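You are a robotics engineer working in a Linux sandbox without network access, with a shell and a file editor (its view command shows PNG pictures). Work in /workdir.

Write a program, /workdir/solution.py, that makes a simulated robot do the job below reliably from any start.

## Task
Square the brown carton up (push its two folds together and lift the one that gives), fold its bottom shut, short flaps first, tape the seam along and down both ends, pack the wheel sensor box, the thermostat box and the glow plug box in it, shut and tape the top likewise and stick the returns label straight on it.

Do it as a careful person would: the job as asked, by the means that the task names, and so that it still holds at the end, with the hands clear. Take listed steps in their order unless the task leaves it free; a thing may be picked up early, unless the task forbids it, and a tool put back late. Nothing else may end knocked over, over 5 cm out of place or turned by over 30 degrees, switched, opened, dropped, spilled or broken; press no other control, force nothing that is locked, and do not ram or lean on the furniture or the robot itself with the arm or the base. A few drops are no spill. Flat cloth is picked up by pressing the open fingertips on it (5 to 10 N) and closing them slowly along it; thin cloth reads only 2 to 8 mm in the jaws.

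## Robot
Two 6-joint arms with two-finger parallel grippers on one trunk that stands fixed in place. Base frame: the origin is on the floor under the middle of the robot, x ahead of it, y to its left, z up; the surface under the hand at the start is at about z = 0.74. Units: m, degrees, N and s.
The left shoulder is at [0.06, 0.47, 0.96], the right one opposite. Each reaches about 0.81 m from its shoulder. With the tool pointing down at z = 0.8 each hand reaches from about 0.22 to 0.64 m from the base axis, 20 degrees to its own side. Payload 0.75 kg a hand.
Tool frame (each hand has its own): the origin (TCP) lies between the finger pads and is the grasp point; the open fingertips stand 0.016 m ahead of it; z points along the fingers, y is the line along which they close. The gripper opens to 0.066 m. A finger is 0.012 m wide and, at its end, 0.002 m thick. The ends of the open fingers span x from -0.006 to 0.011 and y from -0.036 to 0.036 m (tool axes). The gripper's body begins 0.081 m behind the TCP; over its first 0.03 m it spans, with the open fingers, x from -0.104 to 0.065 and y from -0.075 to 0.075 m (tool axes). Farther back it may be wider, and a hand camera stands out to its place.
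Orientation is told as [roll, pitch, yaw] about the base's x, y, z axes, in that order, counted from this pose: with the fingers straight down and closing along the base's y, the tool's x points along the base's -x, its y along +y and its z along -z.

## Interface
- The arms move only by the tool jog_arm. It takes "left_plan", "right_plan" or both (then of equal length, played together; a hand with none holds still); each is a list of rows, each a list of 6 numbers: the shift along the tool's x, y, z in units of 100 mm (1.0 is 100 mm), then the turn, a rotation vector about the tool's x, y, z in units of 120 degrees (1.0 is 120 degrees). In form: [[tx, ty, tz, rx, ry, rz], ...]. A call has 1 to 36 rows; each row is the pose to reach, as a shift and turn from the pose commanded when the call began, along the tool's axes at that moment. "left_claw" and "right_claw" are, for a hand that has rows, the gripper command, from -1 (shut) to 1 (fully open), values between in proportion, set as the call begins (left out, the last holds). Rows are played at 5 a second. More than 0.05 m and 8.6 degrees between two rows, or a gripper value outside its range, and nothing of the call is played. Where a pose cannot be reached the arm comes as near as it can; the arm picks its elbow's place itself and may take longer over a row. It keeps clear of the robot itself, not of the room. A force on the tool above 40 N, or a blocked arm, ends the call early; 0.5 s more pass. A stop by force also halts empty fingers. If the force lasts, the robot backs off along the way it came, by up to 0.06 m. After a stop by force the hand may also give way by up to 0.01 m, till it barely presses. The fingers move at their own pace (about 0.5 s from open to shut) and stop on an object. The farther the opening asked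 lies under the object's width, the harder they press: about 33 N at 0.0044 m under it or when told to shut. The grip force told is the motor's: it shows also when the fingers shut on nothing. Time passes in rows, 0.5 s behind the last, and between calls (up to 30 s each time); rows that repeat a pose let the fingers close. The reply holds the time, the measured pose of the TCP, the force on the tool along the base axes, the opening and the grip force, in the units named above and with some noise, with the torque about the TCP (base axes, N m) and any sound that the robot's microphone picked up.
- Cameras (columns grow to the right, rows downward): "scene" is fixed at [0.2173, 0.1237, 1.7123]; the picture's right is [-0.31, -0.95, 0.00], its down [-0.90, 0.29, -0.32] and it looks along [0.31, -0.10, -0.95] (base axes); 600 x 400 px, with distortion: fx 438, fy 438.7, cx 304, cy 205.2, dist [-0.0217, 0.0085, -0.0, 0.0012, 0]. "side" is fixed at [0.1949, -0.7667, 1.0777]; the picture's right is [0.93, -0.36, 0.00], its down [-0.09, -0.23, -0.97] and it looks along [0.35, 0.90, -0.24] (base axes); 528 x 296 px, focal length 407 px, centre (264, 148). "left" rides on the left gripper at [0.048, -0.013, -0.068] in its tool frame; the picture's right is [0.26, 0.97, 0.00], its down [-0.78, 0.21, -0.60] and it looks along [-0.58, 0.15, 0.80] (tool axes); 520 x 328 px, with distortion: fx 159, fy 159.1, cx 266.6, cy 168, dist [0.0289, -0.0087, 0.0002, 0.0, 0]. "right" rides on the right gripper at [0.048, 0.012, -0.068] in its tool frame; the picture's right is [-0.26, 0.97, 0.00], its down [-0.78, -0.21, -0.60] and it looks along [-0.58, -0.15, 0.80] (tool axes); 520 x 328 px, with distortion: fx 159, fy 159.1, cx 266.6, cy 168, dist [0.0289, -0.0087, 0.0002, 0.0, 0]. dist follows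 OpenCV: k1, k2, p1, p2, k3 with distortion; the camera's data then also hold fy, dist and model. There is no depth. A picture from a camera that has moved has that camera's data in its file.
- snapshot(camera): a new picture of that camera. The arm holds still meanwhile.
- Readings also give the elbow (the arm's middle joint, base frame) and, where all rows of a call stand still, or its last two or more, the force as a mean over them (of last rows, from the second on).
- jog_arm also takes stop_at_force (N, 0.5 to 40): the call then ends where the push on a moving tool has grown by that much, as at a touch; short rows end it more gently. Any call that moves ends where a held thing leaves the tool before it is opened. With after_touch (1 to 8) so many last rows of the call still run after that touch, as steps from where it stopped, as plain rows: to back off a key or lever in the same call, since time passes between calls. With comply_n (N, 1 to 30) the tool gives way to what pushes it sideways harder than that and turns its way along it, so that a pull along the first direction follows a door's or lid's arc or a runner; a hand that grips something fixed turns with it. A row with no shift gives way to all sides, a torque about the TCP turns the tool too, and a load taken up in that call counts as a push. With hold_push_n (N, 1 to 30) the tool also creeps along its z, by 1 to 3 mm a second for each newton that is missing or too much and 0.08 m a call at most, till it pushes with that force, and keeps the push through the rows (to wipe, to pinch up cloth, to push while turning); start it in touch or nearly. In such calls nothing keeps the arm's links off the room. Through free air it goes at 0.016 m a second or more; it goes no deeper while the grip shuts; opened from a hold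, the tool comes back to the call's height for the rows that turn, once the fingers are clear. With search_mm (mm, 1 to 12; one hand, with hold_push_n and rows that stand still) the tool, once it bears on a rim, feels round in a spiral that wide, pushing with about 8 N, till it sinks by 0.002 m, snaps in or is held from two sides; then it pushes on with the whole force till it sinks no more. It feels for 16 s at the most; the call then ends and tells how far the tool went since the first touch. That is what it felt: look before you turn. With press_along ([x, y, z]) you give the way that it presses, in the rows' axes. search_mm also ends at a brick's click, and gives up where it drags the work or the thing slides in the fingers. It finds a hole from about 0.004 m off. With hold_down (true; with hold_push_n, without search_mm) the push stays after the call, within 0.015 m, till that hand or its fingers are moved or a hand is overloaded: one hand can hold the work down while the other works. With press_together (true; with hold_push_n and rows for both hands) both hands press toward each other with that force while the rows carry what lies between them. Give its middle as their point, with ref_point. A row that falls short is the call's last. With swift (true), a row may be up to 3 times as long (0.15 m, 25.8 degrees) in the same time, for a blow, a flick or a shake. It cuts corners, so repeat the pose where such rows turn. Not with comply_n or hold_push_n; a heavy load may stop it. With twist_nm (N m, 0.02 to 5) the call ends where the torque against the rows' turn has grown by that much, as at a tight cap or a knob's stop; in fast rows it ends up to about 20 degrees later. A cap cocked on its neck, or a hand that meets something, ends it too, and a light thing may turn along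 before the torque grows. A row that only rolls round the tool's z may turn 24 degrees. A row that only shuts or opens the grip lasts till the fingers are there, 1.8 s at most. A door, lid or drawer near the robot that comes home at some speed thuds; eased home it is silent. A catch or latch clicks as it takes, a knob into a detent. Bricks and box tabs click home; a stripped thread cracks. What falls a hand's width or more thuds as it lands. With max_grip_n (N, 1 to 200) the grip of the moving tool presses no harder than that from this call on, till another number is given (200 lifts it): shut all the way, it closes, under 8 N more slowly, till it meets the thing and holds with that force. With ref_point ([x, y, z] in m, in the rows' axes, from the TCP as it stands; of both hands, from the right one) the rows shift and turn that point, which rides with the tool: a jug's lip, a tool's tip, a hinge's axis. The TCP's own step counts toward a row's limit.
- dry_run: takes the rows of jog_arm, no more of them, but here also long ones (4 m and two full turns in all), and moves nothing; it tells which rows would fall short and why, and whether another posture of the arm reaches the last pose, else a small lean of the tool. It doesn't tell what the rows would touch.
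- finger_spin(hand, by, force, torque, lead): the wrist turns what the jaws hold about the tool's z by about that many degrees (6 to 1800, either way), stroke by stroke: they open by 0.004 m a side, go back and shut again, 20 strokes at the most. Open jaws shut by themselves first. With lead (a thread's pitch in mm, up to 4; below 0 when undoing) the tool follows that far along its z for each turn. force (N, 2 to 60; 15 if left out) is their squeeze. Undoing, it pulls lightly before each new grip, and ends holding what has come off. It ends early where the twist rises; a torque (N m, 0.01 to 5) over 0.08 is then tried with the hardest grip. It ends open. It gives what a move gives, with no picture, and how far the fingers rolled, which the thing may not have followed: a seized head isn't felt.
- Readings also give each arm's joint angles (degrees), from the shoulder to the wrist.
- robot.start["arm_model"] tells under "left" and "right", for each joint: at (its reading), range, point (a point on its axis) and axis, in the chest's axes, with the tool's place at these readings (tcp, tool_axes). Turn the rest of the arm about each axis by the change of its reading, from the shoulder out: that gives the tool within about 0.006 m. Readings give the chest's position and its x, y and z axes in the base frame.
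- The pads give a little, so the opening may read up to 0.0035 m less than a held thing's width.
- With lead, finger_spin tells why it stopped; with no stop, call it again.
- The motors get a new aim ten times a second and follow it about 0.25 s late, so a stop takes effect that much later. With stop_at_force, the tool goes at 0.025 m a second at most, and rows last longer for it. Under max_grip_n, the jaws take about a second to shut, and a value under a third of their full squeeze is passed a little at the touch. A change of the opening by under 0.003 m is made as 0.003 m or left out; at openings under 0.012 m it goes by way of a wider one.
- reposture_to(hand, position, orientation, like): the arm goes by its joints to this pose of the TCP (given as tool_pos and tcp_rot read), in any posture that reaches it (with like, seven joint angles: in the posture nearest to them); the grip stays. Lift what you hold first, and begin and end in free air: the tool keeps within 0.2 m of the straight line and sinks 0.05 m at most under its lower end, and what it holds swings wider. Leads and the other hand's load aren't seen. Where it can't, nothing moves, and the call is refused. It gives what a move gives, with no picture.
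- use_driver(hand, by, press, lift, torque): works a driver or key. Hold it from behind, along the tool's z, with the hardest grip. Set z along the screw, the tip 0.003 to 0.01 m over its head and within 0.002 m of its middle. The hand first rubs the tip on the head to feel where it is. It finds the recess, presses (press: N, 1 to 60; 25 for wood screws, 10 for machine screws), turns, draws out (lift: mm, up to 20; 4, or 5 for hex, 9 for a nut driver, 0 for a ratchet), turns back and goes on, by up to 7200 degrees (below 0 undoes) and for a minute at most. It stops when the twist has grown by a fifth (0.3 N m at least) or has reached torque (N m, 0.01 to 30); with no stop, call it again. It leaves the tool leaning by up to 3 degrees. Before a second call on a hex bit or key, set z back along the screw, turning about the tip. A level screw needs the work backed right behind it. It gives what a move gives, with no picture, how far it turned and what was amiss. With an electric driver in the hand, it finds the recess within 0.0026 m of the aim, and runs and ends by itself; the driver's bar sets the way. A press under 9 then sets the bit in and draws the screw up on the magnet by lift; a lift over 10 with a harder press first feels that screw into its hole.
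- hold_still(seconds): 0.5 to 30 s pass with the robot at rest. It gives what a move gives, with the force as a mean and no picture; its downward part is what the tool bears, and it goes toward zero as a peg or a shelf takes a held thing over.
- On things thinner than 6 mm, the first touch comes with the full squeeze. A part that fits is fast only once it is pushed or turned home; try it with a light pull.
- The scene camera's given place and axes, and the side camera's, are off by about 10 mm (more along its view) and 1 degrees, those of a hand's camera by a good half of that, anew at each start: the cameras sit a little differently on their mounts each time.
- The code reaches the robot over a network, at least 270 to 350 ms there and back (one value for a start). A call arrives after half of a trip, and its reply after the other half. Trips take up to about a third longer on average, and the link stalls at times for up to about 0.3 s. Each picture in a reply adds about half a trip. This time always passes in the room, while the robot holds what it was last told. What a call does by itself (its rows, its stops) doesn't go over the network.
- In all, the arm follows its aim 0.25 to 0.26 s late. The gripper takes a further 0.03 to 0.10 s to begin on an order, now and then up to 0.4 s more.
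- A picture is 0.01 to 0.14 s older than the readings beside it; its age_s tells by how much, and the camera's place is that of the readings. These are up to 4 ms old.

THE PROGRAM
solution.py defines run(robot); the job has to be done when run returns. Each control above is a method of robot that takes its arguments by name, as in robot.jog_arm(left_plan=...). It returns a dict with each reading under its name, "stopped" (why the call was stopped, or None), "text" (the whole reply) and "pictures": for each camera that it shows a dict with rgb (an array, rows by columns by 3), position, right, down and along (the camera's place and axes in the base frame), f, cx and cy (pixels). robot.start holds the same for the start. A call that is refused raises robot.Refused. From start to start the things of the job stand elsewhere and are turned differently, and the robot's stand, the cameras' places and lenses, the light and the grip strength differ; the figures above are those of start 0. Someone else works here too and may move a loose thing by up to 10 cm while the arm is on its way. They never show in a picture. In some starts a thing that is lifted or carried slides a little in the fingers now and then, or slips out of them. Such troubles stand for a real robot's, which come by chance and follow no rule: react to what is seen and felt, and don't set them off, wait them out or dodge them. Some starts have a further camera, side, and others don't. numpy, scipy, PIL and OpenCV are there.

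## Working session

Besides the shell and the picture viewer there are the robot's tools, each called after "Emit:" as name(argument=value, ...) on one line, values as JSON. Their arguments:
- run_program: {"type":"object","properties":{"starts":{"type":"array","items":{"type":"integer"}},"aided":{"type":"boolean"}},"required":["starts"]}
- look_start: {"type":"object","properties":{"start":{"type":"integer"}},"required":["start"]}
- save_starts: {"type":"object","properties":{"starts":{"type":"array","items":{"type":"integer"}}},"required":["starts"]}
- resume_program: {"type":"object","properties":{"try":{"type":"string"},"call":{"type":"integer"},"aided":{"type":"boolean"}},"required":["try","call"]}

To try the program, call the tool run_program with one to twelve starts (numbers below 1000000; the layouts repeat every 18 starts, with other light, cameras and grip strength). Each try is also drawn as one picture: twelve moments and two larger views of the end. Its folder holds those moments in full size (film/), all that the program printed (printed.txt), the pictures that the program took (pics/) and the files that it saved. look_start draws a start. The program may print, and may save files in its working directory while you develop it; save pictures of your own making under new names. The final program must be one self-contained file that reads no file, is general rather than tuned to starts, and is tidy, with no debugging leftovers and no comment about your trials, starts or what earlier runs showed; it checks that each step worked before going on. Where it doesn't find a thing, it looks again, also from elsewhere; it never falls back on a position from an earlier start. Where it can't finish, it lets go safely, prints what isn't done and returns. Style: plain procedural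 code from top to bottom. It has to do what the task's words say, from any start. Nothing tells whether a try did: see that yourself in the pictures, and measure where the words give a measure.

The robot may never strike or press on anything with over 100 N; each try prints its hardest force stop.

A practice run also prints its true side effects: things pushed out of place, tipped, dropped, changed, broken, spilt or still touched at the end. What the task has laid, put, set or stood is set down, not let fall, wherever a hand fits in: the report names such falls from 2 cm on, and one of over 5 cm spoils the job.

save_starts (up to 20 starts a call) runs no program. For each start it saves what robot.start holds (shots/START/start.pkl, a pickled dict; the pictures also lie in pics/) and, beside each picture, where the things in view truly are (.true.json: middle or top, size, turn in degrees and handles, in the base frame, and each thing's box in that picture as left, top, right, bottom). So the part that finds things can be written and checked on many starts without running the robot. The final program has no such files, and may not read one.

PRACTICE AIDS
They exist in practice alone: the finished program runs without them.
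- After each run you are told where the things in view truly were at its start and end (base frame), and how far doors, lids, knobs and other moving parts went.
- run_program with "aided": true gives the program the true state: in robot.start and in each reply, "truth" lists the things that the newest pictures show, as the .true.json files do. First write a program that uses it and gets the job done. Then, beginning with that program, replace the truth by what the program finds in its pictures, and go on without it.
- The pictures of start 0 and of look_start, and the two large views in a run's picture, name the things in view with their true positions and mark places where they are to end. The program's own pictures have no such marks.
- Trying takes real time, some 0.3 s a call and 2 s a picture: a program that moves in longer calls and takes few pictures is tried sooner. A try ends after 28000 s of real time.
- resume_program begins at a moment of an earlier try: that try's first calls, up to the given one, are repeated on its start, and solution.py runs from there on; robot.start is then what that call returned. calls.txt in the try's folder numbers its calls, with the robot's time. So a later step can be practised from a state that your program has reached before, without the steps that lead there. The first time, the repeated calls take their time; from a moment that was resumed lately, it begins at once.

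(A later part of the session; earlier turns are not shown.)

```bash
cd /workdir && cat src/0_geometry.py src/1_things.py
```

```text
"""Square up, tape, pack, shut and label a returns carton with two arms."""
from collections import namedtuple
from functools import cache, partial
from itertools import groupby, product
from types import SimpleNamespace

import cv2
import numpy as np
from scipy.ndimage import maximum_filter
from scipy.spatial.transform import Rotation

# ---------------------------------------------------------------- geometry
# Lengths are in m and angles in degrees. A pose is a pair (position, rotation matrix).

X, Y, Z = np.eye(3)
SIDE = {"left": 1, "right": -1}
DOWN = np.diag([-1.0, 1.0, -1.0])
BENCH = 0.74
norm = np.linalg.norm


class Trouble(Exception):
    """A step did not go as planned."""


def vec(*parts):
    return np.array(parts, float)


def unit(v):
    return v / norm(v, axis=-1, keepdims=True)


def sin(deg):
    return np.sin(np.radians(deg))


def cos(deg):
    return np.cos(np.radians(deg))


def heading(v):
    return np.degrees(np.arctan2(v[1], v[0]))


def wrap(deg, period=360):
    return (deg + period / 2) % period - period / 2


def spin(axis, deg=1.0):
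    return Rotation.from_rotvec(np.multiply.outer(deg, axis), degrees=True).as_matrix()


def turn_between(a, b):
    """The rotation vector, in the axes of a, that turns a into b."""
    return Rotation.from_matrix(a.T @ b).as_rotvec(degrees=True)


def alike(a, b):
    return norm(a[0] - b[0]) < 0.014 and norm(turn_between(a[1], b[1])) < 10


def blend(a, b, share):
    return a[0] + (b[0] - a[0]) * share, a[1] @ spin(turn_between(a[1], b[1]), share)


def compose(a, b):
    """Pose b, given in the axes of pose a, in the axes that a is given in."""
    return a[0] + a[1] @ b[0], a[1] @ b[1]


def inverse(a):
    return -a[0] @ a[1], a[1].T


def shifted(pose, shift):
    return pose[0] + shift, pose[1]


def pointing(azimuth, dip, roll=0):
    """Tool axes with the fingers along an azimuth, dipped below level, and the camera under them."""
    return spin(Z, azimuth) @ spin(Y, dip - 90) @ DOWN @ spin(Z, roll)


def tip_at(point, axes, x=0.0, y=0.0):
    """The tool pose that puts the spot (x, y) of the fingertips' plane on a point."""
    return point - axes @ vec(x, y, 0.016), axes
# ---------------------------------------------------------------- the things
# A thing is a list of blocks in its own axes. Its state holds its place, its roll, pitch and yaw,
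# and the angles of its creases. The state of a held thing counts from the tool.

LONG, WIDE, TALL, FLAP, BOARD = 0.24, 0.17, 0.101, 0.086, 0.0037
END, FLANK = (LONG + BOARD) / 2, (WIDE + BOARD) / 2
LONG_HINGE, SHORT_HINGE = TALL / 2, TALL / 2 - 0.004
LID = LONG_HINGE + BOARD / 2
ROLLER = 0.012
BOXES = {"wheel sensor box": ("teal", vec(0.095, 0.052, 0.036)),
         "glow plug box": ("purple", vec(0.11, 0.046, 0.028)),
         "thermostat box": ("orange", vec(0.075, 0.055, 0.04))}
# Where a state holds what. Each end of the carton lists its two short flaps, then its two long ones.
PITCH, YAW, SHEAR = 4, 5, 6
FLAPS = {-1: [7, 8, 9, 10], 1: [11, 12, 13, 14]}

Block = namedtuple("Block", "middle half colour axes sides", defaults=(None, np.eye(3), 4))


def carton_blocks(state):
    """Eight flaps and four walls. The seam runs along y and the top faces z."""
    slant = vec(-sin(state[SHEAR]), -cos(state[SHEAR]), 0)
    sides = [(-s * slant, WIDE, s * Y * LONG / 2, SHORT_HINGE) for s in (1, -1)]
    sides += [(s * Y, LONG, s * slant * WIDE / 2, LONG_HINGE) for s in (-1, 1)]
    walls, flaps = [], []
    for along, width, inside, hinge in sides:
        axes = np.c_[along, -Z, np.cross(Z, along)]
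        walls.append(Block(inside + axes[:, 2] * BOARD / 2, vec(width / 2, hinge, BOARD / 2), "brown", axes))
    for end in FLAPS:
        for wall, angle in zip(walls, state[FLAPS[end]]):
            axes = wall.axes @ spin(X, end * angle)
            middle = wall.middle + end * (Z * wall.half[1] - axes[:, 1] * FLAP / 2)
            flaps.append(Block(middle, vec(wall.half[0] - 0.0025, FLAP / 2, BOARD / 2), "brown", axes))
    return flaps + walls


def gun_blocks(_):
    """Hub, roll, handle and roller. The roller is at the origin and the handle runs along x."""
    return [Block(vec(0.1025, 0.06, 0), vec(0.036, 0.036, 0.025), "red", sides=24),
            Block(vec(0.1025, 0.06, 0), vec(0.0543, 0.0543, 0.0238), "orange", sides=24),
            Block(vec(0.2265, 0.033, 0), vec(0.065, 0.0096, 0.0155), "red"),
            Block(vec(0.003, 0.006, 0), vec(0.017, 0.02, 0.029))]


def label_blocks(_):
    return [Block(vec(0, 0, 0), vec(0.057, 0.038, 0.0002), "white")]


def feeder_blocks(_):
    return [Block(vec(0, 0, 0), vec(0.058, 0.059, 0.036), "slate")]


def leaflet_blocks(_):
    """The leaning board, from the middle of its lower edge."""
    axes = spin(Y, -60)
    return [Block(axes[:, 0] * 0.1515 + Z * 0.004, vec(0.1515, 0.2105, 0.001), "white", axes)]


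def box_blocks(name):
    colour, size = BOXES[name]
    return lambda _: [Block(vec(0, 0, 0), size / 2, colour)]


SHAPES = {"carton": carton_blocks, "gun": gun_blocks, "label": label_blocks, "feeder": feeder_blocks,
          "leaflet": leaflet_blocks, **{name: box_blocks(name) for name in BOXES}}


def thing(shape, *state):
    return SimpleNamespace(shape=shape, state=vec(*state), holder=None)


def pose_of(state):
    return state[:3].copy(), Rotation.from_euler("xyz", state[3:6], degrees=True).as_matrix()


def set_pose(state, pose):
    state[:6] = *pose[0], *Rotation.from_matrix(pose[1]).as_euler("xyz", degrees=True)


def resting_height(name, state):
    """How high a thing's origin is when, turned as in a state, it has its lowest corner on the bench."""
    up = pose_of(state)[1][2]
    return BENCH - min(block.middle @ up - abs(up @ block.axes) @ block.half for block in SHAPES[name](state))


def on_bench(name, state):
    state = vec(*state)
    state[2] = resting_height(name, state)
    return state


things = {}
job = SimpleNamespace(gun_home=None, placed=[], failures=0)
```

```bash
cd /workdir && cat src/2_arm.py
```

```text
# ---------------------------------------------------------------- the arms

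LINKS = np.array([[0, 0, 0], [0.05955, 0, 0.3], [0, 0, 0.3], [0, 0, 0], [0, 0, 0], [0, 0, 0.1997]])
ROWS = 36
LOW = vec(-175, -104, 2, -175, -105, -175)
HIGH = vec(175, 70, 160, 175, 126, 175)
LEVERS = vec(1.5, 1.5, 1.2, 0.8, 1, 0.8)
# Balls (x, y, z, radius) in tool axes that cover the hand's body and one shut finger.
BODY = np.array([[-0.08, 0, -0.112, 0.033], [-0.045, 0, -0.12, 0.028], [0.048, 0, -0.08, 0.026],
                 [0, 0.033, -0.108, 0.03], [0, -0.033, -0.108, 0.03], [0, 0, -0.148, 0.042],
                 [0, 0, -0.197, 0.036]])
FINGER = np.array([[0, 0.002, 0.01, 0.005], [0.003, 0.005, -0.01, 0.009],
                   [0.008, 0.01, -0.035, 0.015], [0.008, 0.019, -0.066, 0.025]])

arm = {hand: SimpleNamespace(
    q=None,                  # the joint readings that the last move was meant to give
    aim=None,                # the commanded pose
    lag=np.zeros(6),         # on which side of its friction each joint rests, -1 to 1
    fix=np.zeros(12),        # offsets of the joints, and shift (mm) and turn of the camera
    weight=0.0,              # of what is held, N
    held=np.zeros((0, 4)),   # balls that cover what is held, the first at its middle
) for hand in SIDE}
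link = SimpleNamespace(robot=None, now={}, heard="")
FIXTURES = {"bench": Block(vec(0.7, 0, BENCH - 0.1), vec(0.53, 1, 0.1)),
            "trunk": Block(vec(0, 0, 0.5), vec(0.178, 0.7, 0.338)),
            "rack": Block(vec(0, 0.9, 1), vec(0.5, 0.3, 1))}


def call(control, **arguments):
    reply = getattr(link.robot, control)(**arguments)
    link.now.update(reply)
    link.heard += "".join(line for line in reply["text"].splitlines() if line.startswith("heard"))
    return reply


def shoulder(hand):
    return vec(0.06, 0.47 * SIDE[hand], 0.96)


def chain(hand, q):
    """The joints' points and the TCP, the joints' axes, and the tool's axes, for one or many postures."""
    roll = -SIDE[hand] * Z
    points, axes, frame = [shoulder(hand) + 0 * q[..., :3]], [], np.eye(3)
    for i, axis in enumerate((roll, Y, Y, roll, Y, roll)):
        frame = frame @ spin(axis, q[..., i])
        axes.append(frame @ axis)
        points.append(points[-1] + frame @ LINKS[i])
    return points, axes, frame


def tool(hand, q):
    points, _, frame = chain(hand, q)
    return points[-1], frame


def postures(hand, pose):
    """The two postures that give a tool pose, or none."""
    wrist = pose[0] - pose[1] @ LINKS[5] - shoulder(hand)
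    span, upper, fore = norm(wrist), norm(LINKS[1]), norm(LINKS[2])
    if span >= upper + fore:
        return []
    crook = np.degrees(np.arctan2(LINKS[1, 0], LINKS[1, 2]))
    elbow = np.degrees(np.arccos((span**2 - upper**2 - fore**2) / (2 * upper * fore))) + crook
    lean = np.degrees(np.arccos(wrist[2] / span)
                      - np.arccos((span**2 + upper**2 - fore**2) / (2 * upper * span))) - crook
    m = (spin(Z, heading(wrist)) @ spin(Y, lean + elbow)).T @ pose[1]
    a, b, c = heading(m[:, 2]), np.degrees(np.arccos(min(m[2, 2], 1))), heading(m[2] * [-1, 1, 0])
    s = -SIDE[hand]
    return [vec(s * heading(wrist), lean, elbow, s * wrap(a + k), b * cos(k), s * wrap(c + k)) for k in (0, 180)]


def posture_near(hand, pose, q):
    found = [q + wrap(other - q) for other in postures(hand, pose)]
    if not found:
        raise Trouble(f"a pose is out of the {hand} hand's reach")
    return min(found, key=lambda other: abs(other - q).sum())


def read_pose(hand):
    angles = link.now[hand + "_tcp_rot"]
    return vec(*link.now[hand + "_tool_pos"]), Rotation.from_euler("xyz", angles, degrees=True).as_matrix() @ DOWN


def read_joints(hand):
    """The joint readings, refined by the finer reading of the tool's pose."""
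    coarse = np.delete(link.now[hand + "_joint angles"], 2)
    return posture_near(hand, read_pose(hand), coarse) if postures(hand, read_pose(hand)) else coarse


def opening(hand):
    return link.now[hand + "_opening"]


def actual(hand):
    """Where the tool is."""
    return tool(hand, read_joints(hand) + arm[hand].fix[:6])


def meant_joints(hand):
    return arm[hand].q + arm[hand].fix[:6]


def meant(hand, shift=0):
    """Where the tool was last sent, or a pose shifted from there."""
    position, axes = tool(hand, meant_joints(hand))
    return position + shift, axes


def aim_for(hand, q, lag):
    """The pose to command so that the soft joints, with their sag and friction, come to read q."""
    points, axes, frame = chain(hand, q)
    weights = [(1, 7.8, (points[1] + points[2]) / 2), (2, 7.8, (points[2] + points[3]) / 2),
               (4, 9.8, points[4] + frame[:, 2] * 0.08)]
    weights += [(5, arm[hand].weight, points[6] + frame @ ball[:3]) for ball in arm[hand].held[:1]]
    torque = vec(*[sum(weight * np.cross(axes[j], middle - points[j])[2]
                       for last, weight, middle in weights if j <= last) for j in range(6)])
    sag = torque * vec(0, 0.18, 0.08, 0.5, 0.35, 0.5)
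    friction = vec(0.19, 0.54, 0.14, 0.2, 0.25, 0.2) + abs(torque) * vec(0, 0.075, 0.075, 0.1, 0.15, 0)
    return tool(hand, q + sag + lag * friction)


def settle(hand):
    """Take the readings of a hand that hangs free as the start of its next move."""
    arm[hand].q = read_joints(hand)
    arm[hand].aim = aim_for(hand, arm[hand].q, arm[hand].lag)


def follow(paths, **options):
    """Play lists of postures, one for each hand, as rows."""
    rows = {hand: [(arm[hand].q, arm[hand].lag, arm[hand].aim)] for hand in paths}
    for step in zip(*paths.values()):
        ends, parts = {}, 1
        for hand, q in zip(paths, step):
            q = q - arm[hand].fix[:6]
            before, lag, aim = rows[hand][-1]
            lag = np.clip(lag + (q - before) / 0.08, -1, 1)
            end = aim_for(hand, q, lag)
            ends[hand] = q, lag, aim, end
            parts = max(parts, 1 + int(max(norm(end[0] - aim[0]) / 0.049, norm(turn_between(aim[1], end[1])) / 8.5)))
        for hand, (q, lag, aim, end) in ends.items():
            rows[hand] += [(q, lag, blend(aim, end, (k + 1) / parts)) for k in range(parts)]
    for first in range(1, max(map(len, rows.values())), ROWS):
        for hand in paths:
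            origin, frame = arm[hand].aim
            batch = rows[hand][first:first + ROWS]
            options[hand + "_plan"] = [np.r_[(position - origin) @ frame * 10, turn_between(frame, axes) / 120].tolist()
                                       for _, _, (position, axes) in batch]
        reply = call("jog_arm", **options)
        if reply["stopped"] or "out of reach" in reply["text"]:
            for hand in paths:
                settle(hand)
            raise Trouble(reply["stopped"] or "a move fell short")
        for hand in paths:
            arm[hand].q, arm[hand].lag, arm[hand].aim = rows[hand][first:first + ROWS][-1]


def swing(hand, path):
    """Follow postures with one arm. Rows cannot take the wrist through straight, so there it goes by its joints."""
    path = [q for q in path[:-1] if abs(q - arm[hand].fix[:6])[4] > 4] + [path[-1]]
    for side, part in groupby(path, key=lambda q: q[4] > arm[hand].fix[4]):
        part = list(part)
        if side != (arm[hand].q[4] > 0):
            q = part[0] - arm[hand].fix[:6]
            position, axes = aim_for(hand, q, arm[hand].lag)
            call("reposture_to", hand=hand, position=position.tolist(), like=np.insert(q, 2, 0).tolist(),
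                 orientation=Rotation.from_matrix(axes @ DOWN).as_euler("xyz", degrees=True).tolist())
            arm[hand].q, arm[hand].aim = q, (position, axes)
        follow({hand: part})


def claw(width):
    return float(np.clip(width / 0.033 - 1, -1, 1))


def move(ways, step=0.02, turn=6, pause=0, free=False, jaws=None, **options):
    """Take one hand or both along straight lines through a pose or a list of poses.

    With free, the hands are known to end in free air. jaws is the opening to set.
    """
    paths = {hand: [meant_joints(hand)] for hand in ways}
    for stage in zip(*[way if isinstance(way, list) else [way] for way in ways.values()]):
        legs = {hand: (tool(hand, paths[hand][-1]), pose) for hand, pose in zip(ways, stage)}
        count = 1 + int(max(max(norm(b[0] - a[0]) / step, norm(turn_between(a[1], b[1])) / turn)
                            for a, b in legs.values()))
        for (hand, (a, b)), k in product(legs.items(), range(count)):
            paths[hand].append(posture_near(hand, blend(a, b, (k + 1) / count), paths[hand][-1]))
    if jaws is not None:
        options.update({hand + "_claw": claw(jaws) for hand in ways})
    follow({hand: path[1:] + path[-1:] * pause for hand, path in paths.items()}, **options)
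    if free:
        for hand in ways:
            settle(hand)


def balls(hand, q, jaws=None):
    """Middles and radii of balls that cover the forearm, the hand and its load, for many postures."""
    finger = FINGER + vec(0, (opening(hand) if jaws is None else jaws) / 2, 0, 0)
    local = np.vstack([BODY, finger, finger * [1, -1, 1, 1], arm[hand].held])
    points, _, frames = chain(hand, q)
    forearm = np.stack([points[3] + (points[2] - points[3]) * k / 6 for k in range(1, 7)], axis=1)
    middles = points[6][:, None] + np.einsum("nij,kj->nki", frames, local[:, :3])
    return np.concatenate([middles, forearm], axis=1), np.r_[local[:, 3], [0.032] * 6]


def place(name, joints=None):
    """The pose of a thing; of a held one, with its arm at these joint readings or else where it was sent."""
    pose, hand = pose_of(things[name].state), things[name].holder
    if hand is None:
        return pose
    return compose(tool(hand, (joints[hand] if joints else arm[hand].q) + arm[hand].fix[:6]), pose)


def blocks(name, joints=None):
    """The blocks of a thing or fixture in the base frame."""
    if name in FIXTURES:
        return [FIXTURES[name]]
    position, axes = place(name, joints)
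    return [block._replace(middle=position + axes @ block.middle, axes=axes @ block.axes)
            for block in things[name].shape(things[name].state)]


def distance(points, block):
    beyond = abs((points - block.middle) @ block.axes) - block.half
    return norm(np.maximum(beyond, 0), axis=-1) + np.minimum(beyond.max(axis=-1), 0)


def gaps(hand, q, jaws=None, ignore=()):
    """For many postures, the gap to each block around and to the other arm."""
    middles, radii = balls(hand, q, jaws)
    around = [*FIXTURES, *[name for name in things if not things[name].holder]]
    found = [distance(middles, block) for name in around if name not in ignore for block in blocks(name)]
    found.append(norm(middles - shoulder(hand) + Z * 0.04, axis=2) - 0.11)
    for other in SIDE:
        if other != hand and other not in ignore:
            theirs, sizes = balls(other, meant_joints(other)[None])
            found.append((norm(middles[:, :, None] - theirs, axis=3) - sizes).min(axis=2) - 0.012)
    return (np.array(found) - radii).min(axis=2).T


def postures_along(hand, poses, start):
    path = [start]
    for pose in poses:
        path.append(posture_near(hand, pose, path[-1]))
    return np.array(path[1:])


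def best_posture(hand, poses, jaws=None, ignore=()):
    """The posture from which a hand best gets through some poses, and the room it has (below 0: none)."""
    dense = poses[:1] + [blend(a, b, k / 3) for a, b in zip(poses, poses[1:]) for k in (1, 2, 3)]
    found = [(None, -np.inf)]
    if all(postures(hand, pose) for pose in dense):
        for start in sorted(postures(hand, poses[0]), key=lambda q: norm(q - arm[hand].q)):
            path = postures_along(hand, dense, start)
            read = path - arm[hand].fix[:6]
            spare = min((read - LOW).min() - 4, (HIGH - read).min() - 4, read[:, 2].min() - 22,
                        (read[:, 4] * np.sign(start[4])).min() - 5, (path[:, 4] * np.sign(start[4])).min() - 5)
            if spare > 0:
                found.append((start, min(0.012, spare / 400, gaps(hand, path, jaws, ignore).min())))
    return max(found, key=lambda pair: pair[1])


def room(hand, poses, jaws=None, touching=("carton",)):
    """How much room a hand has along some poses, apart from what it is meant to touch."""
    return best_posture(hand, poses, jaws, ("bench", *touching, *SIDE))[1]


def roomiest(hand, ways, jaws=None, touching=("carton",)):
    """The first of some ways that leaves a hand enough room, or else the best of them."""
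    return max(ways, key=lambda way: min(room(hand, way, jaws, touching), 0.008))


def between_postures(a, b, step):
    """Postures from a to b. Where the wrist passes through straight, it alone moves."""
    stops = [a, b]
    if a[4] * b[4] < 0:
        straight = a + (b - a) * a[4] / (a[4] - b[4])
        stops[1:1] = [straight + np.eye(6)[4] * np.clip(end[4], -8, 8) for end in (a, b)]
    return np.vstack([np.linspace(a, b, 2 + int(norm((b - a) * LEVERS) / step))[1:]
                      for a, b in zip(stops, stops[1:])])


def route(hand, start, end):
    """Postures through which an arm gets from start to end clear of everything: two trees grow till they meet."""
    least = np.minimum(0.02, gaps(hand, np.array([start, end])).min(axis=0) - 0.002)

    def clear(a, b):
        return (gaps(hand, between_postures(a, b, 2.5)) > least).all()

    def nearest(tree, q):
        return min(tree, key=lambda branch: norm((branch[-1] - q) * LEVERS))

    def cut_corners(path):
        path = np.vstack([path[0], *[np.linspace(a, b, 6)[1:] for a, b in zip(path, path[1:])]])
        kept = [0]
        while kept[-1] < len(path) - 1:
            ahead = (k for k in range(len(path) - 1, kept[-1], -1) if clear(path[kept[-1]], path[k]))
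            kept.append(next((k for k in ahead if abs(path[k][4]) > 12 or k == len(path) - 1), kept[-1] // 5 * 5 + 5))
        return path[kept]

    if clear(start, end):
        return [start, end]
    dice, trees, found = np.random.default_rng(int(link.now["time_s"])), ([[start]], [[end]]), []
    for count in range(2400):
        own, other = trees[count % 2], trees[1 - count % 2]
        aim = start + dice.uniform(-0.3, 1.3, 1).clip(0, 1) * (end - start)
        aim += dice.normal([0, -8, -3, 0, 0, 0], 12) * dice.uniform(1, 1.5 + count / 300)
        branch = nearest(own, aim)
        via = branch[-1] + (aim - branch[-1]) * min(1, dice.choice((8, 20, 60)) / norm(aim - branch[-1]))
        via = via.clip(LOW + [8, 8, 23, 8, 8, 8], HIGH - 6)
        if max(via[4] * np.sign([start[4], end[4]])) > 12 and clear(branch[-1], via):
            own.append(branch + [via])
            if clear(via, nearest(other, via)[-1]):
                found.append(cut_corners(cut_corners(nearest(trees[1], via) + nearest(trees[0], via)[::-1])[::-1]))
        if len(found) > 8 - count / 50 and found:
            return min(found, key=lambda path: norm(np.diff(path, axis=0) * LEVERS, axis=1).sum())
    raise Trouble(f"the {hand} arm finds no clear way")


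def withdraw(hand):
    """Take a hand that is close to something straight away from it."""
    position, axes = meant(hand)
    now = gaps(hand, meant_joints(hand)[None])[0]
    if now.min() > 0.015:
        return
    found = []
    for direction in (Z, -axes[:, 2], Z - axes[:, 2], *(spin(Z, np.arange(0, 360, 45)) @ vec(1, 0, 0.5))):
        way = [(position + unit(direction) * far, axes) for far in (0.005, 0.01, 0.02, 0.035, 0.05)]
        if postures(hand, way[-1]):
            path = postures_along(hand, way, meant_joints(hand))
            after = gaps(hand, path)
            worse = np.minimum(after - np.minimum(now, 0.005), 0).min()
            found.append((((path > LOW + 3) & (path < HIGH - 3)).all(), after[-1].min() + 5 * worse, way[-1]))
    move({hand: max(found, key=lambda option: option[:2])[2]}, step=0.012, free=True)


def travel(hand, end, step=9):
    """Bring an arm through free air to a posture."""
    if abs(meant_joints(hand) - end).max() > 10:
        withdraw(hand)
    stops = route(hand, meant_joints(hand), end)
    swing(hand, np.vstack([between_postures(a, b, step) for a, b in zip(stops, stops[1:])]))
    settle(hand)
    if abs(meant_joints(hand) - end).max() > 45:
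        raise Trouble(f"the {hand} arm took another posture")


def set_jaws(hands, width, pause=3, **options):
    move({hand: meant(hand) for hand in hands}, jaws=width, pause=pause, **options)


def grip(hands, force, least, most):
    """Shut the jaws, and open them again unless they stop on something of the expected width."""
    before = min(map(opening, hands))
    set_jaws(hands, 0, pause=7, max_grip_n=force)
    for hand in hands:
        if not least <= opening(hand) <= most:
            set_jaws(hands, before)
            raise Trouble(f"the {hand} hand got no proper grip")


def begin_way(hand, poses, jaws=None, touching=("carton",)):
    """Bring a hand to the first of some poses, in a posture that serves for them all."""
    end, space = best_posture(hand, poses, jaws, ("bench", *touching, *SIDE))
    if space < -0.004:
        raise Trouble(f"the {hand} hand has no room or reach for its work")
    if jaws is not None and abs(jaws - opening(hand)) > 0.003:
        withdraw(hand)
        set_jaws([hand], jaws, pause=2, max_grip_n=200)
    travel(hand, end)


def rest(hand):
    """Park a hand beside its shoulder, out of the scene camera's view of the bench."""
    pose = vec(0.24, 0.47 * SIDE[hand], 1.0), pointing(0, 85)
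    if not alike(meant(hand), pose):
        begin_way(hand, [pose])


def hold(hand, name, weight):
    """Note that a thing now rides with a hand."""
    state = things[name].state
    set_pose(state, compose(inverse(actual(hand)), pose_of(state)))
    things[name].holder, arm[hand].weight = hand, weight
    position, axes = pose_of(state)
    cover = []
    for block in things[name].shape(state):
        radius, longest = np.median(block.half), block.half.argmax()
        ends = np.linspace(-1, 1, 1 + 2 * int(block.half.max() / radius / 1.3)) * (block.half.max() - 0.8 * radius)
        cover += [np.r_[position + axes @ (block.middle + block.axes[:, longest] * end), radius * 1.1]
                  for end in sorted(ends * (len(ends) > 1), key=abs)]
    arm[hand].held = np.array(cover)


def unhold(name):
    """Note that a thing no longer rides with its hand."""
    hand = things[name].holder
    set_pose(things[name].state, place(name))
    things[name].holder, arm[hand].weight, arm[hand].held = None, 0.0, np.zeros((0, 4))
```

```bash
cd /workdir && cat src/3_sight.py src/4_find.py
```

```text
# ---------------------------------------------------------------- seeing
# Things are found by laying the outlines of their blocks on the edges in the pictures.

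# Lowest and highest hue, saturation and brightness, once the bench's brown has been made neutral.
COLOURS = {"brown": ((22, 0.28, 0.08), (48, 1, 2)), "orange": ((13, 0.64, 0.07), (40, 1, 2)),
           "red": ((-15, 0.2, 0.12), (11, 1, 2)), "teal": ((165, 0.3, 0.12), (200, 1, 2)),
           "purple": ((245, 0.25, 0.1), (290, 1, 2)), "white": ((-60, 0, 0.55), (300, 0.2, 2)),
           "slate": ((170, 0.05, 0), (260, 0.7, 0.45)),
           "dark": ((-60, 0, 0), (300, 1, 0.12)), "grey": ((-60, 0, 0), (300, 0.25, 0.55))}
BROWN = vec(1, 0.8, 0.53)
scene_fix = np.zeros(6)


def snapshot(camera, shrink=1):
    """A new picture with all that is needed to measure in it. Shrinking sharpens what is too near to be in focus."""
    picture = call("snapshot", camera=camera)["pictures"][camera]
    rgb = cv2.resize(np.float32(picture["rgb"]) / 255, None, fx=1 / shrink, fy=1 / shrink, interpolation=cv2.INTER_AREA)
    rgb = cv2.GaussianBlur(rgb, (0, 0), 0.6)
    wood = rgb[cv2.inRange(cv2.cvtColor(rgb, cv2.COLOR_RGB2HSV), (20, 0.25, 0.2), (60, 0.62, 1)) > 0]
    if wood.size > rgb.size / 20:
        gain = BROWN / np.median(wood, axis=0)
        rgb *= gain / gain[1]
    hsv = cv2.cvtColor(rgb, cv2.COLOR_RGB2HSV)
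    hsv[..., 0] = (hsv[..., 0] + 60) % 360 - 60
    mount = vec(*picture["position"]), np.c_[picture["right"], picture["down"], picture["along"]]
    view = SimpleNamespace(
        camera=camera, mount=compose(inverse(read_pose(camera)), mount) if camera in SIDE else mount,
        focal=vec(picture["f"], picture.get("fy", picture["f"])) / shrink,
        centre=(vec(picture["cx"], picture["cy"]) + 0.5) / shrink - 0.5,
        lens=picture.get("dist", [0] * 4)[:4], joints={hand: read_joints(hand) for hand in SIDE},
        lab=cv2.cvtColor(rgb.clip(0, 1), cv2.COLOR_RGB2LAB) * np.float32([1, 1.5, 1.5]),
        shows={name: np.float32(cv2.inRange(hsv, *limits) > 0) for name, limits in COLOURS.items()})
    arms = arms_in(view) * np.maximum(view.shows["dark"], view.shows["grey"])
    view.free = 1 - cv2.dilate(cv2.erode(arms, np.ones((3, 3))), np.ones((1 + 8 // shrink,) * 2), borderValue=1)
    return view


def eye(view):
    """The pose of the camera that took a view."""
    if view.camera not in SIDE:
        return compose(view.mount, (scene_fix[:3] / 1000, spin(scene_fix[3:])))
    fix = arm[view.camera].fix
    return compose(tool(view.camera, view.joints[view.camera] + fix[:6]),
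                   (view.mount[0] + fix[6:9] / 1000, spin(fix[9:]) @ view.mount[1]))


def project(view, points):
    position, axes = eye(view)
    local = (points - position) @ axes
    x, y = np.moveaxis(local[..., :2] / np.maximum(local[..., 2:], 1e-3), -1, 0)
    (k1, k2, p1, p2), r2 = view.lens, np.minimum(x * x + y * y, 4.5)
    gain = 1 + r2 * (k1 + r2 * k2) + 2 * np.clip(p1 * y + p2 * x, -0.1, 0.1)
    return np.stack([x * gain + p2 * r2, y * gain + p1 * r2], axis=-1) * view.focal + view.centre


def sample(image, pixels):
    """An image's values at a list or a table of pixels; 0 outside it."""
    values = np.zeros(pixels.shape[:-1] + image.shape[2:], np.float32)
    if len(pixels):
        values.flat = cv2.remap(image, np.float32(pixels).reshape(len(pixels), -1, 2), None, cv2.INTER_LINEAR)
    return values


def arms_in(view):
    """A mask of where the arms may show."""
    position, axes = eye(view)
    rows, columns = view.lab.shape[:2]
    grid = (np.dstack(np.meshgrid(np.arange(2, columns, 4), np.arange(2, rows, 4))) - view.centre) / view.focal
    rays = unit(np.dstack([grid, np.ones(grid.shape[:2])])) @ axes.T
    mask = np.zeros(grid.shape[:2], np.float32)
    for hand, q in view.joints.items():
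        middles, radii = balls(hand, (q + arm[hand].fix[:6])[None])
        away = middles[0] - position
        along = np.maximum(rays @ away.T, 0)
        spans = norm(away, axis=1)
        mask[(spans**2 - along**2 < np.minimum(radii + 0.015, spans * 0.7)**2 * (spans > radii)).any(axis=2)] = 1
    return cv2.resize(mask, (columns, rows), interpolation=cv2.INTER_NEAREST)


@cache
def edge_spots(half, sides, spacing):
    """Spots along the edges of a block: place, direction and the two faces that meet there."""
    angles = np.arange(sides) * 360 / sides
    faces = spin(Z, angles) @ X / half
    corners = spin(Z, angles - 180 / sides) @ X * half / cos(180 / sides)
    spots = []
    for k in range(sides):
        up = Z * half[2]
        edges = [(corners[k - 1] + s * up, corners[k] + s * up, s * Z / half[2]) for s in (1, -1)]
        for a, b, face in edges + [(corners[k] - up, corners[k] + up, faces[k])]:
            count = round(norm(b - a) / spacing)
            spots += [(a + (b - a) * (i + 0.5) / count, unit(b - a), faces[k - 1], face) for i in range(count)]
    return np.array(spots)


def ray_enters(position, rays, block):
    """At what multiple of their length some rays enter a block; infinite where they miss it."""
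    start, steps = (position - block.middle) @ block.axes, rays @ block.axes + 1e-12
    enter = ((-np.sign(steps) * block.half - start) / steps).max(axis=1)
    leave = ((np.sign(steps) * block.half - start) / steps).min(axis=1)
    return np.where((enter < leave) & (leave > 0), enter, np.inf)


def outline(view, name):
    """The spots where the outline of a thing should show, with the way out of it in the picture."""
    position, parts, found = eye(view)[0], blocks(name, view.joints), []
    for index, block in enumerate(parts):
        spots = edge_spots(tuple(block.half), block.sides, 0.008 if norm(position - block.middle) > 0.1 else 0.002)
        facing = spots[:, 2:] @ ((position - block.middle) @ block.axes) > 1
        spots = spots[(facing[:, 0] != facing[:, 1]) & bool(block.colour)]
        found.append((np.full(len(spots), index), spots[:, 0] / block.half, *(spots.swapaxes(0, 1)[:2] @ block.axes.T)))
    part, local, out, along = map(np.concatenate, zip(*found))
    points = np.array([block.middle for block in parts])[part] + out
    rays = points - position
    aside = unit(np.cross(rays, along))
    aside *= np.sign((aside * out).sum(axis=1, keepdims=True)) * norm(rays, axis=1, keepdims=True) / view.focal[0]
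    keep = rays @ eye(view)[1][:, 2] > 0.02
    for index, block in enumerate(parts):
        parallel = np.array([abs(other.axes[:, 2] @ block.axes[:, 2]) > 0.95 for other in parts])[part]
        behind = (ray_enters(position, rays + aside, block) - 1) * norm(rays, axis=1)
        keep &= (part == index) | (behind > 0.05 * parallel * (name == "carton"))
    for block in [block for other in things if other != name for block in blocks(other, view.joints)]:
        keep &= ray_enters(position, rays, block) > 0.995
    pixels = project(view, points)
    normals = unit((project(view, points + along * 1e-4) - pixels)[:, ::-1] * [1, -1] + 1e-12)
    normals *= np.sign((normals * (project(view, points + aside) - pixels)).sum(axis=1, keepdims=True))
    return SimpleNamespace(part=part[keep], local=local[keep], points=points[keep], pixels=pixels[keep],
                           normals=normals[keep], colours=np.array([block.colour for block in parts])[part[keep]])


def contrast(view, pixels, normals, colour):
    """How sharply a patch of a colour ends at some pixels, going along the normals."""
    across, along = (norm(sample(view.lab, pixels + step) - sample(view.lab, pixels - step), axis=-1)
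                     for step in (normals * 0.7, normals[..., ::-1] * [0.7, -0.7]))
    inside, outside = (sample(view.shows[colour], pixels + normals * reach) for reach in (-1.5, 2))
    return np.maximum(across - along, 0) * inside * (1 - 0.9 * outside * (colour != "brown")) * sample(view.free, pixels)


def belief(strength):
    return strength**2 / (strength**2 + 6)


def match(view, name, window):
    """The outline's spots that the arms leave free, each with the edge found within some pixels of it."""
    spots = outline(view, name)
    free = sample(view.free, spots.pixels) > 0.5
    spots = SimpleNamespace(**{key: values[free] for key, values in vars(spots).items()})
    offsets = np.arange(-window, window + 0.1, 0.25 if window < 5 else 1)
    pixels = spots.pixels[:, None] + spots.normals[:, None] * offsets[:, None]
    strength = np.zeros(pixels.shape[:2])
    for colour in set(spots.colours):
        own = spots.colours == colour
        strength[own] = contrast(view, pixels[own], spots.normals[own, None], colour)
    merit = belief(strength) * (strength >= maximum_filter(strength, (1, 7))) * np.exp(-(offsets / window)**2 / 2)
    spots.edges, spots.belief = pixels[np.arange(len(pixels)), merit.argmax(axis=1)], merit.max(axis=1)
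    return spots


def agreement(views, name):
    """The share of a thing's outline that lies on edges. An outline that hardly shows counts for little."""
    beliefs = np.concatenate([match(view, name, 2).belief for view in views])
    return beliefs.sum() / (len(beliefs) + 6)


def fit(views, names, unknowns, windows):
    """Adjust unknowns, pairs of an array and how far off it may be, till the outlines lie on the edges."""
    slots = [(values, i, spreads[i]) for values, spreads in unknowns for i in np.flatnonzero(spreads)]
    gone = np.zeros(len(slots))

    def misses():
        parts = [Block(*map(np.array, zip(*blocks(name, views[0].joints)))) for name in names]
        found = []
        for view, matches in zip(views, marks):
            points = [block.middle[m.part] + np.einsum("nij,nj->ni", block.axes[m.part], m.local * block.half[m.part])
                      for block, m in zip(parts, matches)]
            found.append(project(view, np.concatenate(points)))
        return ((np.concatenate(found) - edges) * normals).sum(axis=1)

    for window in windows:
        marks = [[match(view, name, window) for name in names] for view in views]
        edges, normals, beliefs = map(np.concatenate, zip(*[(m.edges, m.normals, m.belief) for row in marks for m in row]))
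        now, slopes, step = misses(), [], np.zeros(len(slots))
        for values, i, spread in slots:
            values[i] += spread / 100
            slopes.append((misses() - now) * 100)
            values[i] -= spread / 100
        slopes = np.array(slopes)
        for _ in range(12):
            weighted = slopes * 0.3 * beliefs / (1 + ((now + step @ slopes) / (window / 3))**2) / (window / 2)**2
            step = -np.linalg.solve(weighted @ slopes.T + np.eye(len(slots)), weighted @ now + gone)
        gone += step
        for (values, i, spread), part in zip(slots, step):
            values[i] += spread * part


def search(view, name, reach):
    """The three states, within a reach in x, y and yaw, in which a thing's outline best suits a view."""
    state = things[name].state
    guess = state.copy()
    size = max(norm(block.middle) + norm(block.half) for block in things[name].shape(state))
    xs, ys, yaws = (np.linspace(-limit, limit, 1 + 2 * int(limit / step + 0.5))
                    for limit, step in zip(reach, (0.007, 0.007, min(0.5 / size, 10))))
    shifts = np.stack(np.meshgrid(xs, ys, 0, indexing="ij"), axis=-1)[:, :, 0]
    grid = np.dstack(np.meshgrid(np.arange(view.lab.shape[1]), np.arange(view.lab.shape[0])))

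    @cache
    def edge_map(colour, sector):
        edges = belief(contrast(view, grid, vec(cos(sector * 20), sin(sector * 20)), colour)) + 0.3 * (1 - view.free)
        return cv2.GaussianBlur(maximum_filter(cv2.blur(np.float32(edges), (2, 2)), 3), (0, 0), 1) - np.float32(0.3)

    scores = np.zeros((len(yaws), len(xs), len(ys)))
    for score, yaw in zip(scores, yaws):
        state[YAW] = guess[YAW] + yaw
        spots, first = outline(view, name), blocks(name)[0]
        likely = sample(cv2.blur(view.shows[first.colour], (15, 15)) + 1 - view.free, project(view, first.middle + shifts)) > 0.1
        chosen = slice(None, None, 1 + len(spots.points) // 120)
        for point, normal, colour in zip(spots.points[chosen], spots.normals[chosen], spots.colours[chosen]):
            values = sample(edge_map(colour, round(heading(normal) / 20) % 18), project(view, point + shifts[likely]))
            score[likely] += values / len(spots.points[chosen])
    state[:] = guess
    peaks = np.argsort(-scores * (scores >= maximum_filter(scores, 5)), axis=None)[:3]
    return [guess + np.r_[shifts[i, j], 0, 0, yaws[k], 0 * guess[6:]] for k, i, j in zip(*np.unravel_index(peaks, scores.shape))]
# ---------------------------------------------------------------- finding the things

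SURE = 0.55
# Where and how each thing is first looked for: a state, and how far in x, y and yaw it may be from that.
AREAS = {"carton": (on_bench("carton", [0.48, 0, 0, 0, 90, 0, 2] + [0] * 8), (0.2, 0.25, 45)),
         "gun": (on_bench("gun", [0.5, -0.45, 0, 180, 0, 90]), (0.3, 0.3, 70)),
         "label": (vec(0.45, -0.35, BENCH + 0.075, 0, 0, 0), (0.27, 0.27, 60)),
         "leaflet": (vec(0.75, 0, BENCH, 0, 0, 0), (0.22, 0.3, 35)),
         **{name: (on_bench(name, [0.5, 0.2, 0, 0, 0, 0]), (0.33, 0.5, 90)) for name in BOXES}}
# Viewpoints (x, y, z, azimuth, dip, roll) of the left hand; those of the right are their mirror images.
VIEWPOINTS = [(0.4, 0.4, 1.0, 0, 80, 0), (0.51, 0.31, 0.92, -120, 60, 0), (0.51, 0.16, 0.91, -120, 60, 0),
              (0.34, 0.04, 0.91, 0, 60, 0), (0.37, 0.03, 0.92, 0, 60, 90), (0.32, 0.06, 0.89, 0, 40, 180),
              (0.33, 0.14, 0.89, 30, 40, 180), (0.47, 0.34, 0.9, -90, 40, 180), (0.51, 0.27, 0.93, -120, 60, 180)]


def scan_flaps(views, flaps):
    """Give some flaps the angles at which their outlines suit the views best."""
    state, angles, scores = things["carton"].state, np.arange(-26, 112, 4), []
    expected = state[flaps]
    for angle in angles:
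        state[flaps] = angle
        merit = sum(np.bincount(m.part, m.belief - 0.45, 12) for m in [match(view, "carton", 3) for view in views])
        scores.append(merit[np.subtract(flaps, SHEAR + 1)] - abs(angle - expected) / 15)
    state[flaps] = angles[np.argmax(scores, axis=0)]


def polish(views, name):
    """Settle a thing's state on the edges near it, and tell how well it then agrees with the views."""
    state = things[name].state
    creases = 2 * (state[SHEAR:] < [180] + [80] * 8) * (state[SHEAR] > 10) if name == "carton" else []
    fit(views, [name], [(state, [0.01, 0.01, 0, 0, 0, 5, *creases])], (8, 5, 3, 2))
    return agreement(views, name)


def locate(views, name, guesses, reach, sure=SURE):
    """Give a thing the best state within reach of some guesses, if that is sure."""
    state, found = things[name].state, [(sure, things[name].state.copy())]
    for guess in guesses:
        state[:] = guess
        for start in [guess] + search(views[0], name, reach):
            state[:] = start
            found.append((polish(views, name), state.copy()))
    score, state[:] = max(found, key=lambda pair: pair[0])
    return score > sure


def usual_reach(name):
    return 0.11, 0.11, 90 if name in BOXES else 30


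def look(name, hands=(), guesses=None):
    """Find a thing anew, near where it is expected, and give the views that it was found in."""
    views = [snapshot(camera) for camera in ("scene", *hands)]
    guesses = guesses or [things[name].state.copy()]
    for view in sorted(views, key=lambda view: view.camera == "scene" and in_view(view, name) < 0.5):
        if locate([view] + [other for other in views if other is not view], name, guesses, usual_reach(name)):
            keep_track(views)
            return views
    raise Trouble(f"the {name} is not seen where it should be")


def keep_track(views):
    """Follow the things that wait on the bench, as they may have been moved."""
    for name in ("gun", "label", *BOXES):
        if not things[name].holder and name not in job.placed:
            showing = [view for view in views if in_view(view, name) > 0.7][:1]
            if showing and agreement(showing, name) < SURE:
                locate(showing, name, [things[name].state.copy()], usual_reach(name), 0.65)
            if name == "label":
                place_feeder()


def in_view(view, name):
    """The share of a thing's outline that is in a picture and not behind an arm."""
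    free = sample(view.free, outline(view, name).pixels)
    return free.sum() / max(len(free), 1)


def view_from(hand, viewpoint):
    """A list of the hand's view from a viewpoint; empty where there is no room."""
    x, y, z, azimuth, dip, roll = viewpoint
    way = [(vec(x, y * SIDE[hand], z), pointing(azimuth * SIDE[hand], dip, roll * SIDE[hand]))]
    if room(hand, way, 0.066, ()) < 0.01:
        return []
    begin_way(hand, way, 0.066, ())
    return [snapshot(hand)]


def hunt(name, guesses, reach):
    """Look for a thing with the arms out of the way, and then with the hands' cameras."""
    for hand in SIDE:
        rest(hand)
    found = locate([snapshot("scene")], name, guesses, reach)
    for hand in sorted(SIDE, key=lambda hand: -SIDE[hand] * guesses[0][1]):
        for viewpoint in (0.36, 0.4, 1.05, 0, 75, 0), (0.3, 0.28, 1.12, -50, 60, 0):
            if not found:
                views = view_from(hand, viewpoint)
                found = views and locate(views, name, guesses, reach)
        rest(hand)
    if not found:
        raise Trouble(f"the {name} is not found")


def seek(name, guesses=None):
    """Find a thing anew while both hands are free."""
    guesses = guesses or [things[name].state.copy()]
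    try:
        look(name, guesses=guesses)
    except Trouble:
        hunt(name, guesses, (0.25, 0.35, 90) if name in BOXES else (0.18, 0.18, 50))


def approach(name, plan, jaws, touching=()):
    """Bring hands to the ways that a plan gives for a thing, and follow the thing if it moved meanwhile."""
    for _ in range(4):
        before = plan()
        for hand, way in before.items():
            begin_way(hand, way, jaws, (name, *touching))
        look(name, before)
        ways = plan()
        if all(alike(ways[hand][0], way[0]) for hand, way in before.items()):
            return ways
    raise Trouble(f"the {name} does not stay in its place")


def survey():
    """Find all things, and find the errors of the cameras and joints from many views of them."""
    things.clear()
    for hand in SIDE:
        rest(hand)
    views = [snapshot("scene")]
    for name, (guess, reach) in AREAS.items():
        things[name] = thing(SHAPES[name], *guess)
        if not locate(views, name, [guess], reach):
            hunt(name, [guess], reach)
    for hand in SIDE:
        views += [view for viewpoint in VIEWPOINTS for view in view_from(hand, viewpoint)]
        rest(hand)
    errors = [(arm[hand].fix, [0.4, 0.4, 0.4, 3, 3, 3, 6, 6, 6, 0.5, 0.5, 0.5]) for hand in SIDE]
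    places = [(found.state, [0.03, 0.03, 0, 0, 0, 3]) for found in things.values()]
    fit(views, list(things), errors + places + [(scene_fix, [12, 12, 20, 1, 1, 1])], (30, 30, 20, 20, 12, 8, 4, 3, 2, 2))
    if min(agreement(views, name) for name in things) < SURE:
        raise Trouble("the cameras do not agree on where the things are")
    place_feeder()


def place_feeder():
    position, axes = place("label")
    things["feeder"] = thing(feeder_blocks, *position + axes @ vec(0.026, 0, -0.038), 0, 0, heading(axes[:, 0]))


def look_in_hand(name, views):
    """See how a held thing sits between the fingers, in which it may have slid."""
    state, found = things[name].state, []
    views, before = [snapshot(things[name].holder, 2), *[view for view in views if view.camera != things[name].holder]], state.copy()
    for slide, tilt in product((0, -0.015, 0.015), (0, -10, 10)):
        set_pose(state, compose((X * slide, spin(Y, tilt)), pose_of(before)))
        fit(views, [name], [(state, [0.01, 0.0005, 0.015, 0.5, 5, 0.5])], (16, 12, 8, 4, 3))
        found.append((agreement(views, name), state.copy()))
    score, state[:] = max(found, key=lambda pair: pair[0])
    if score < 0.25:
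        state[:] = before
        raise Trouble(f"the {name} is not seen in the hand")
```

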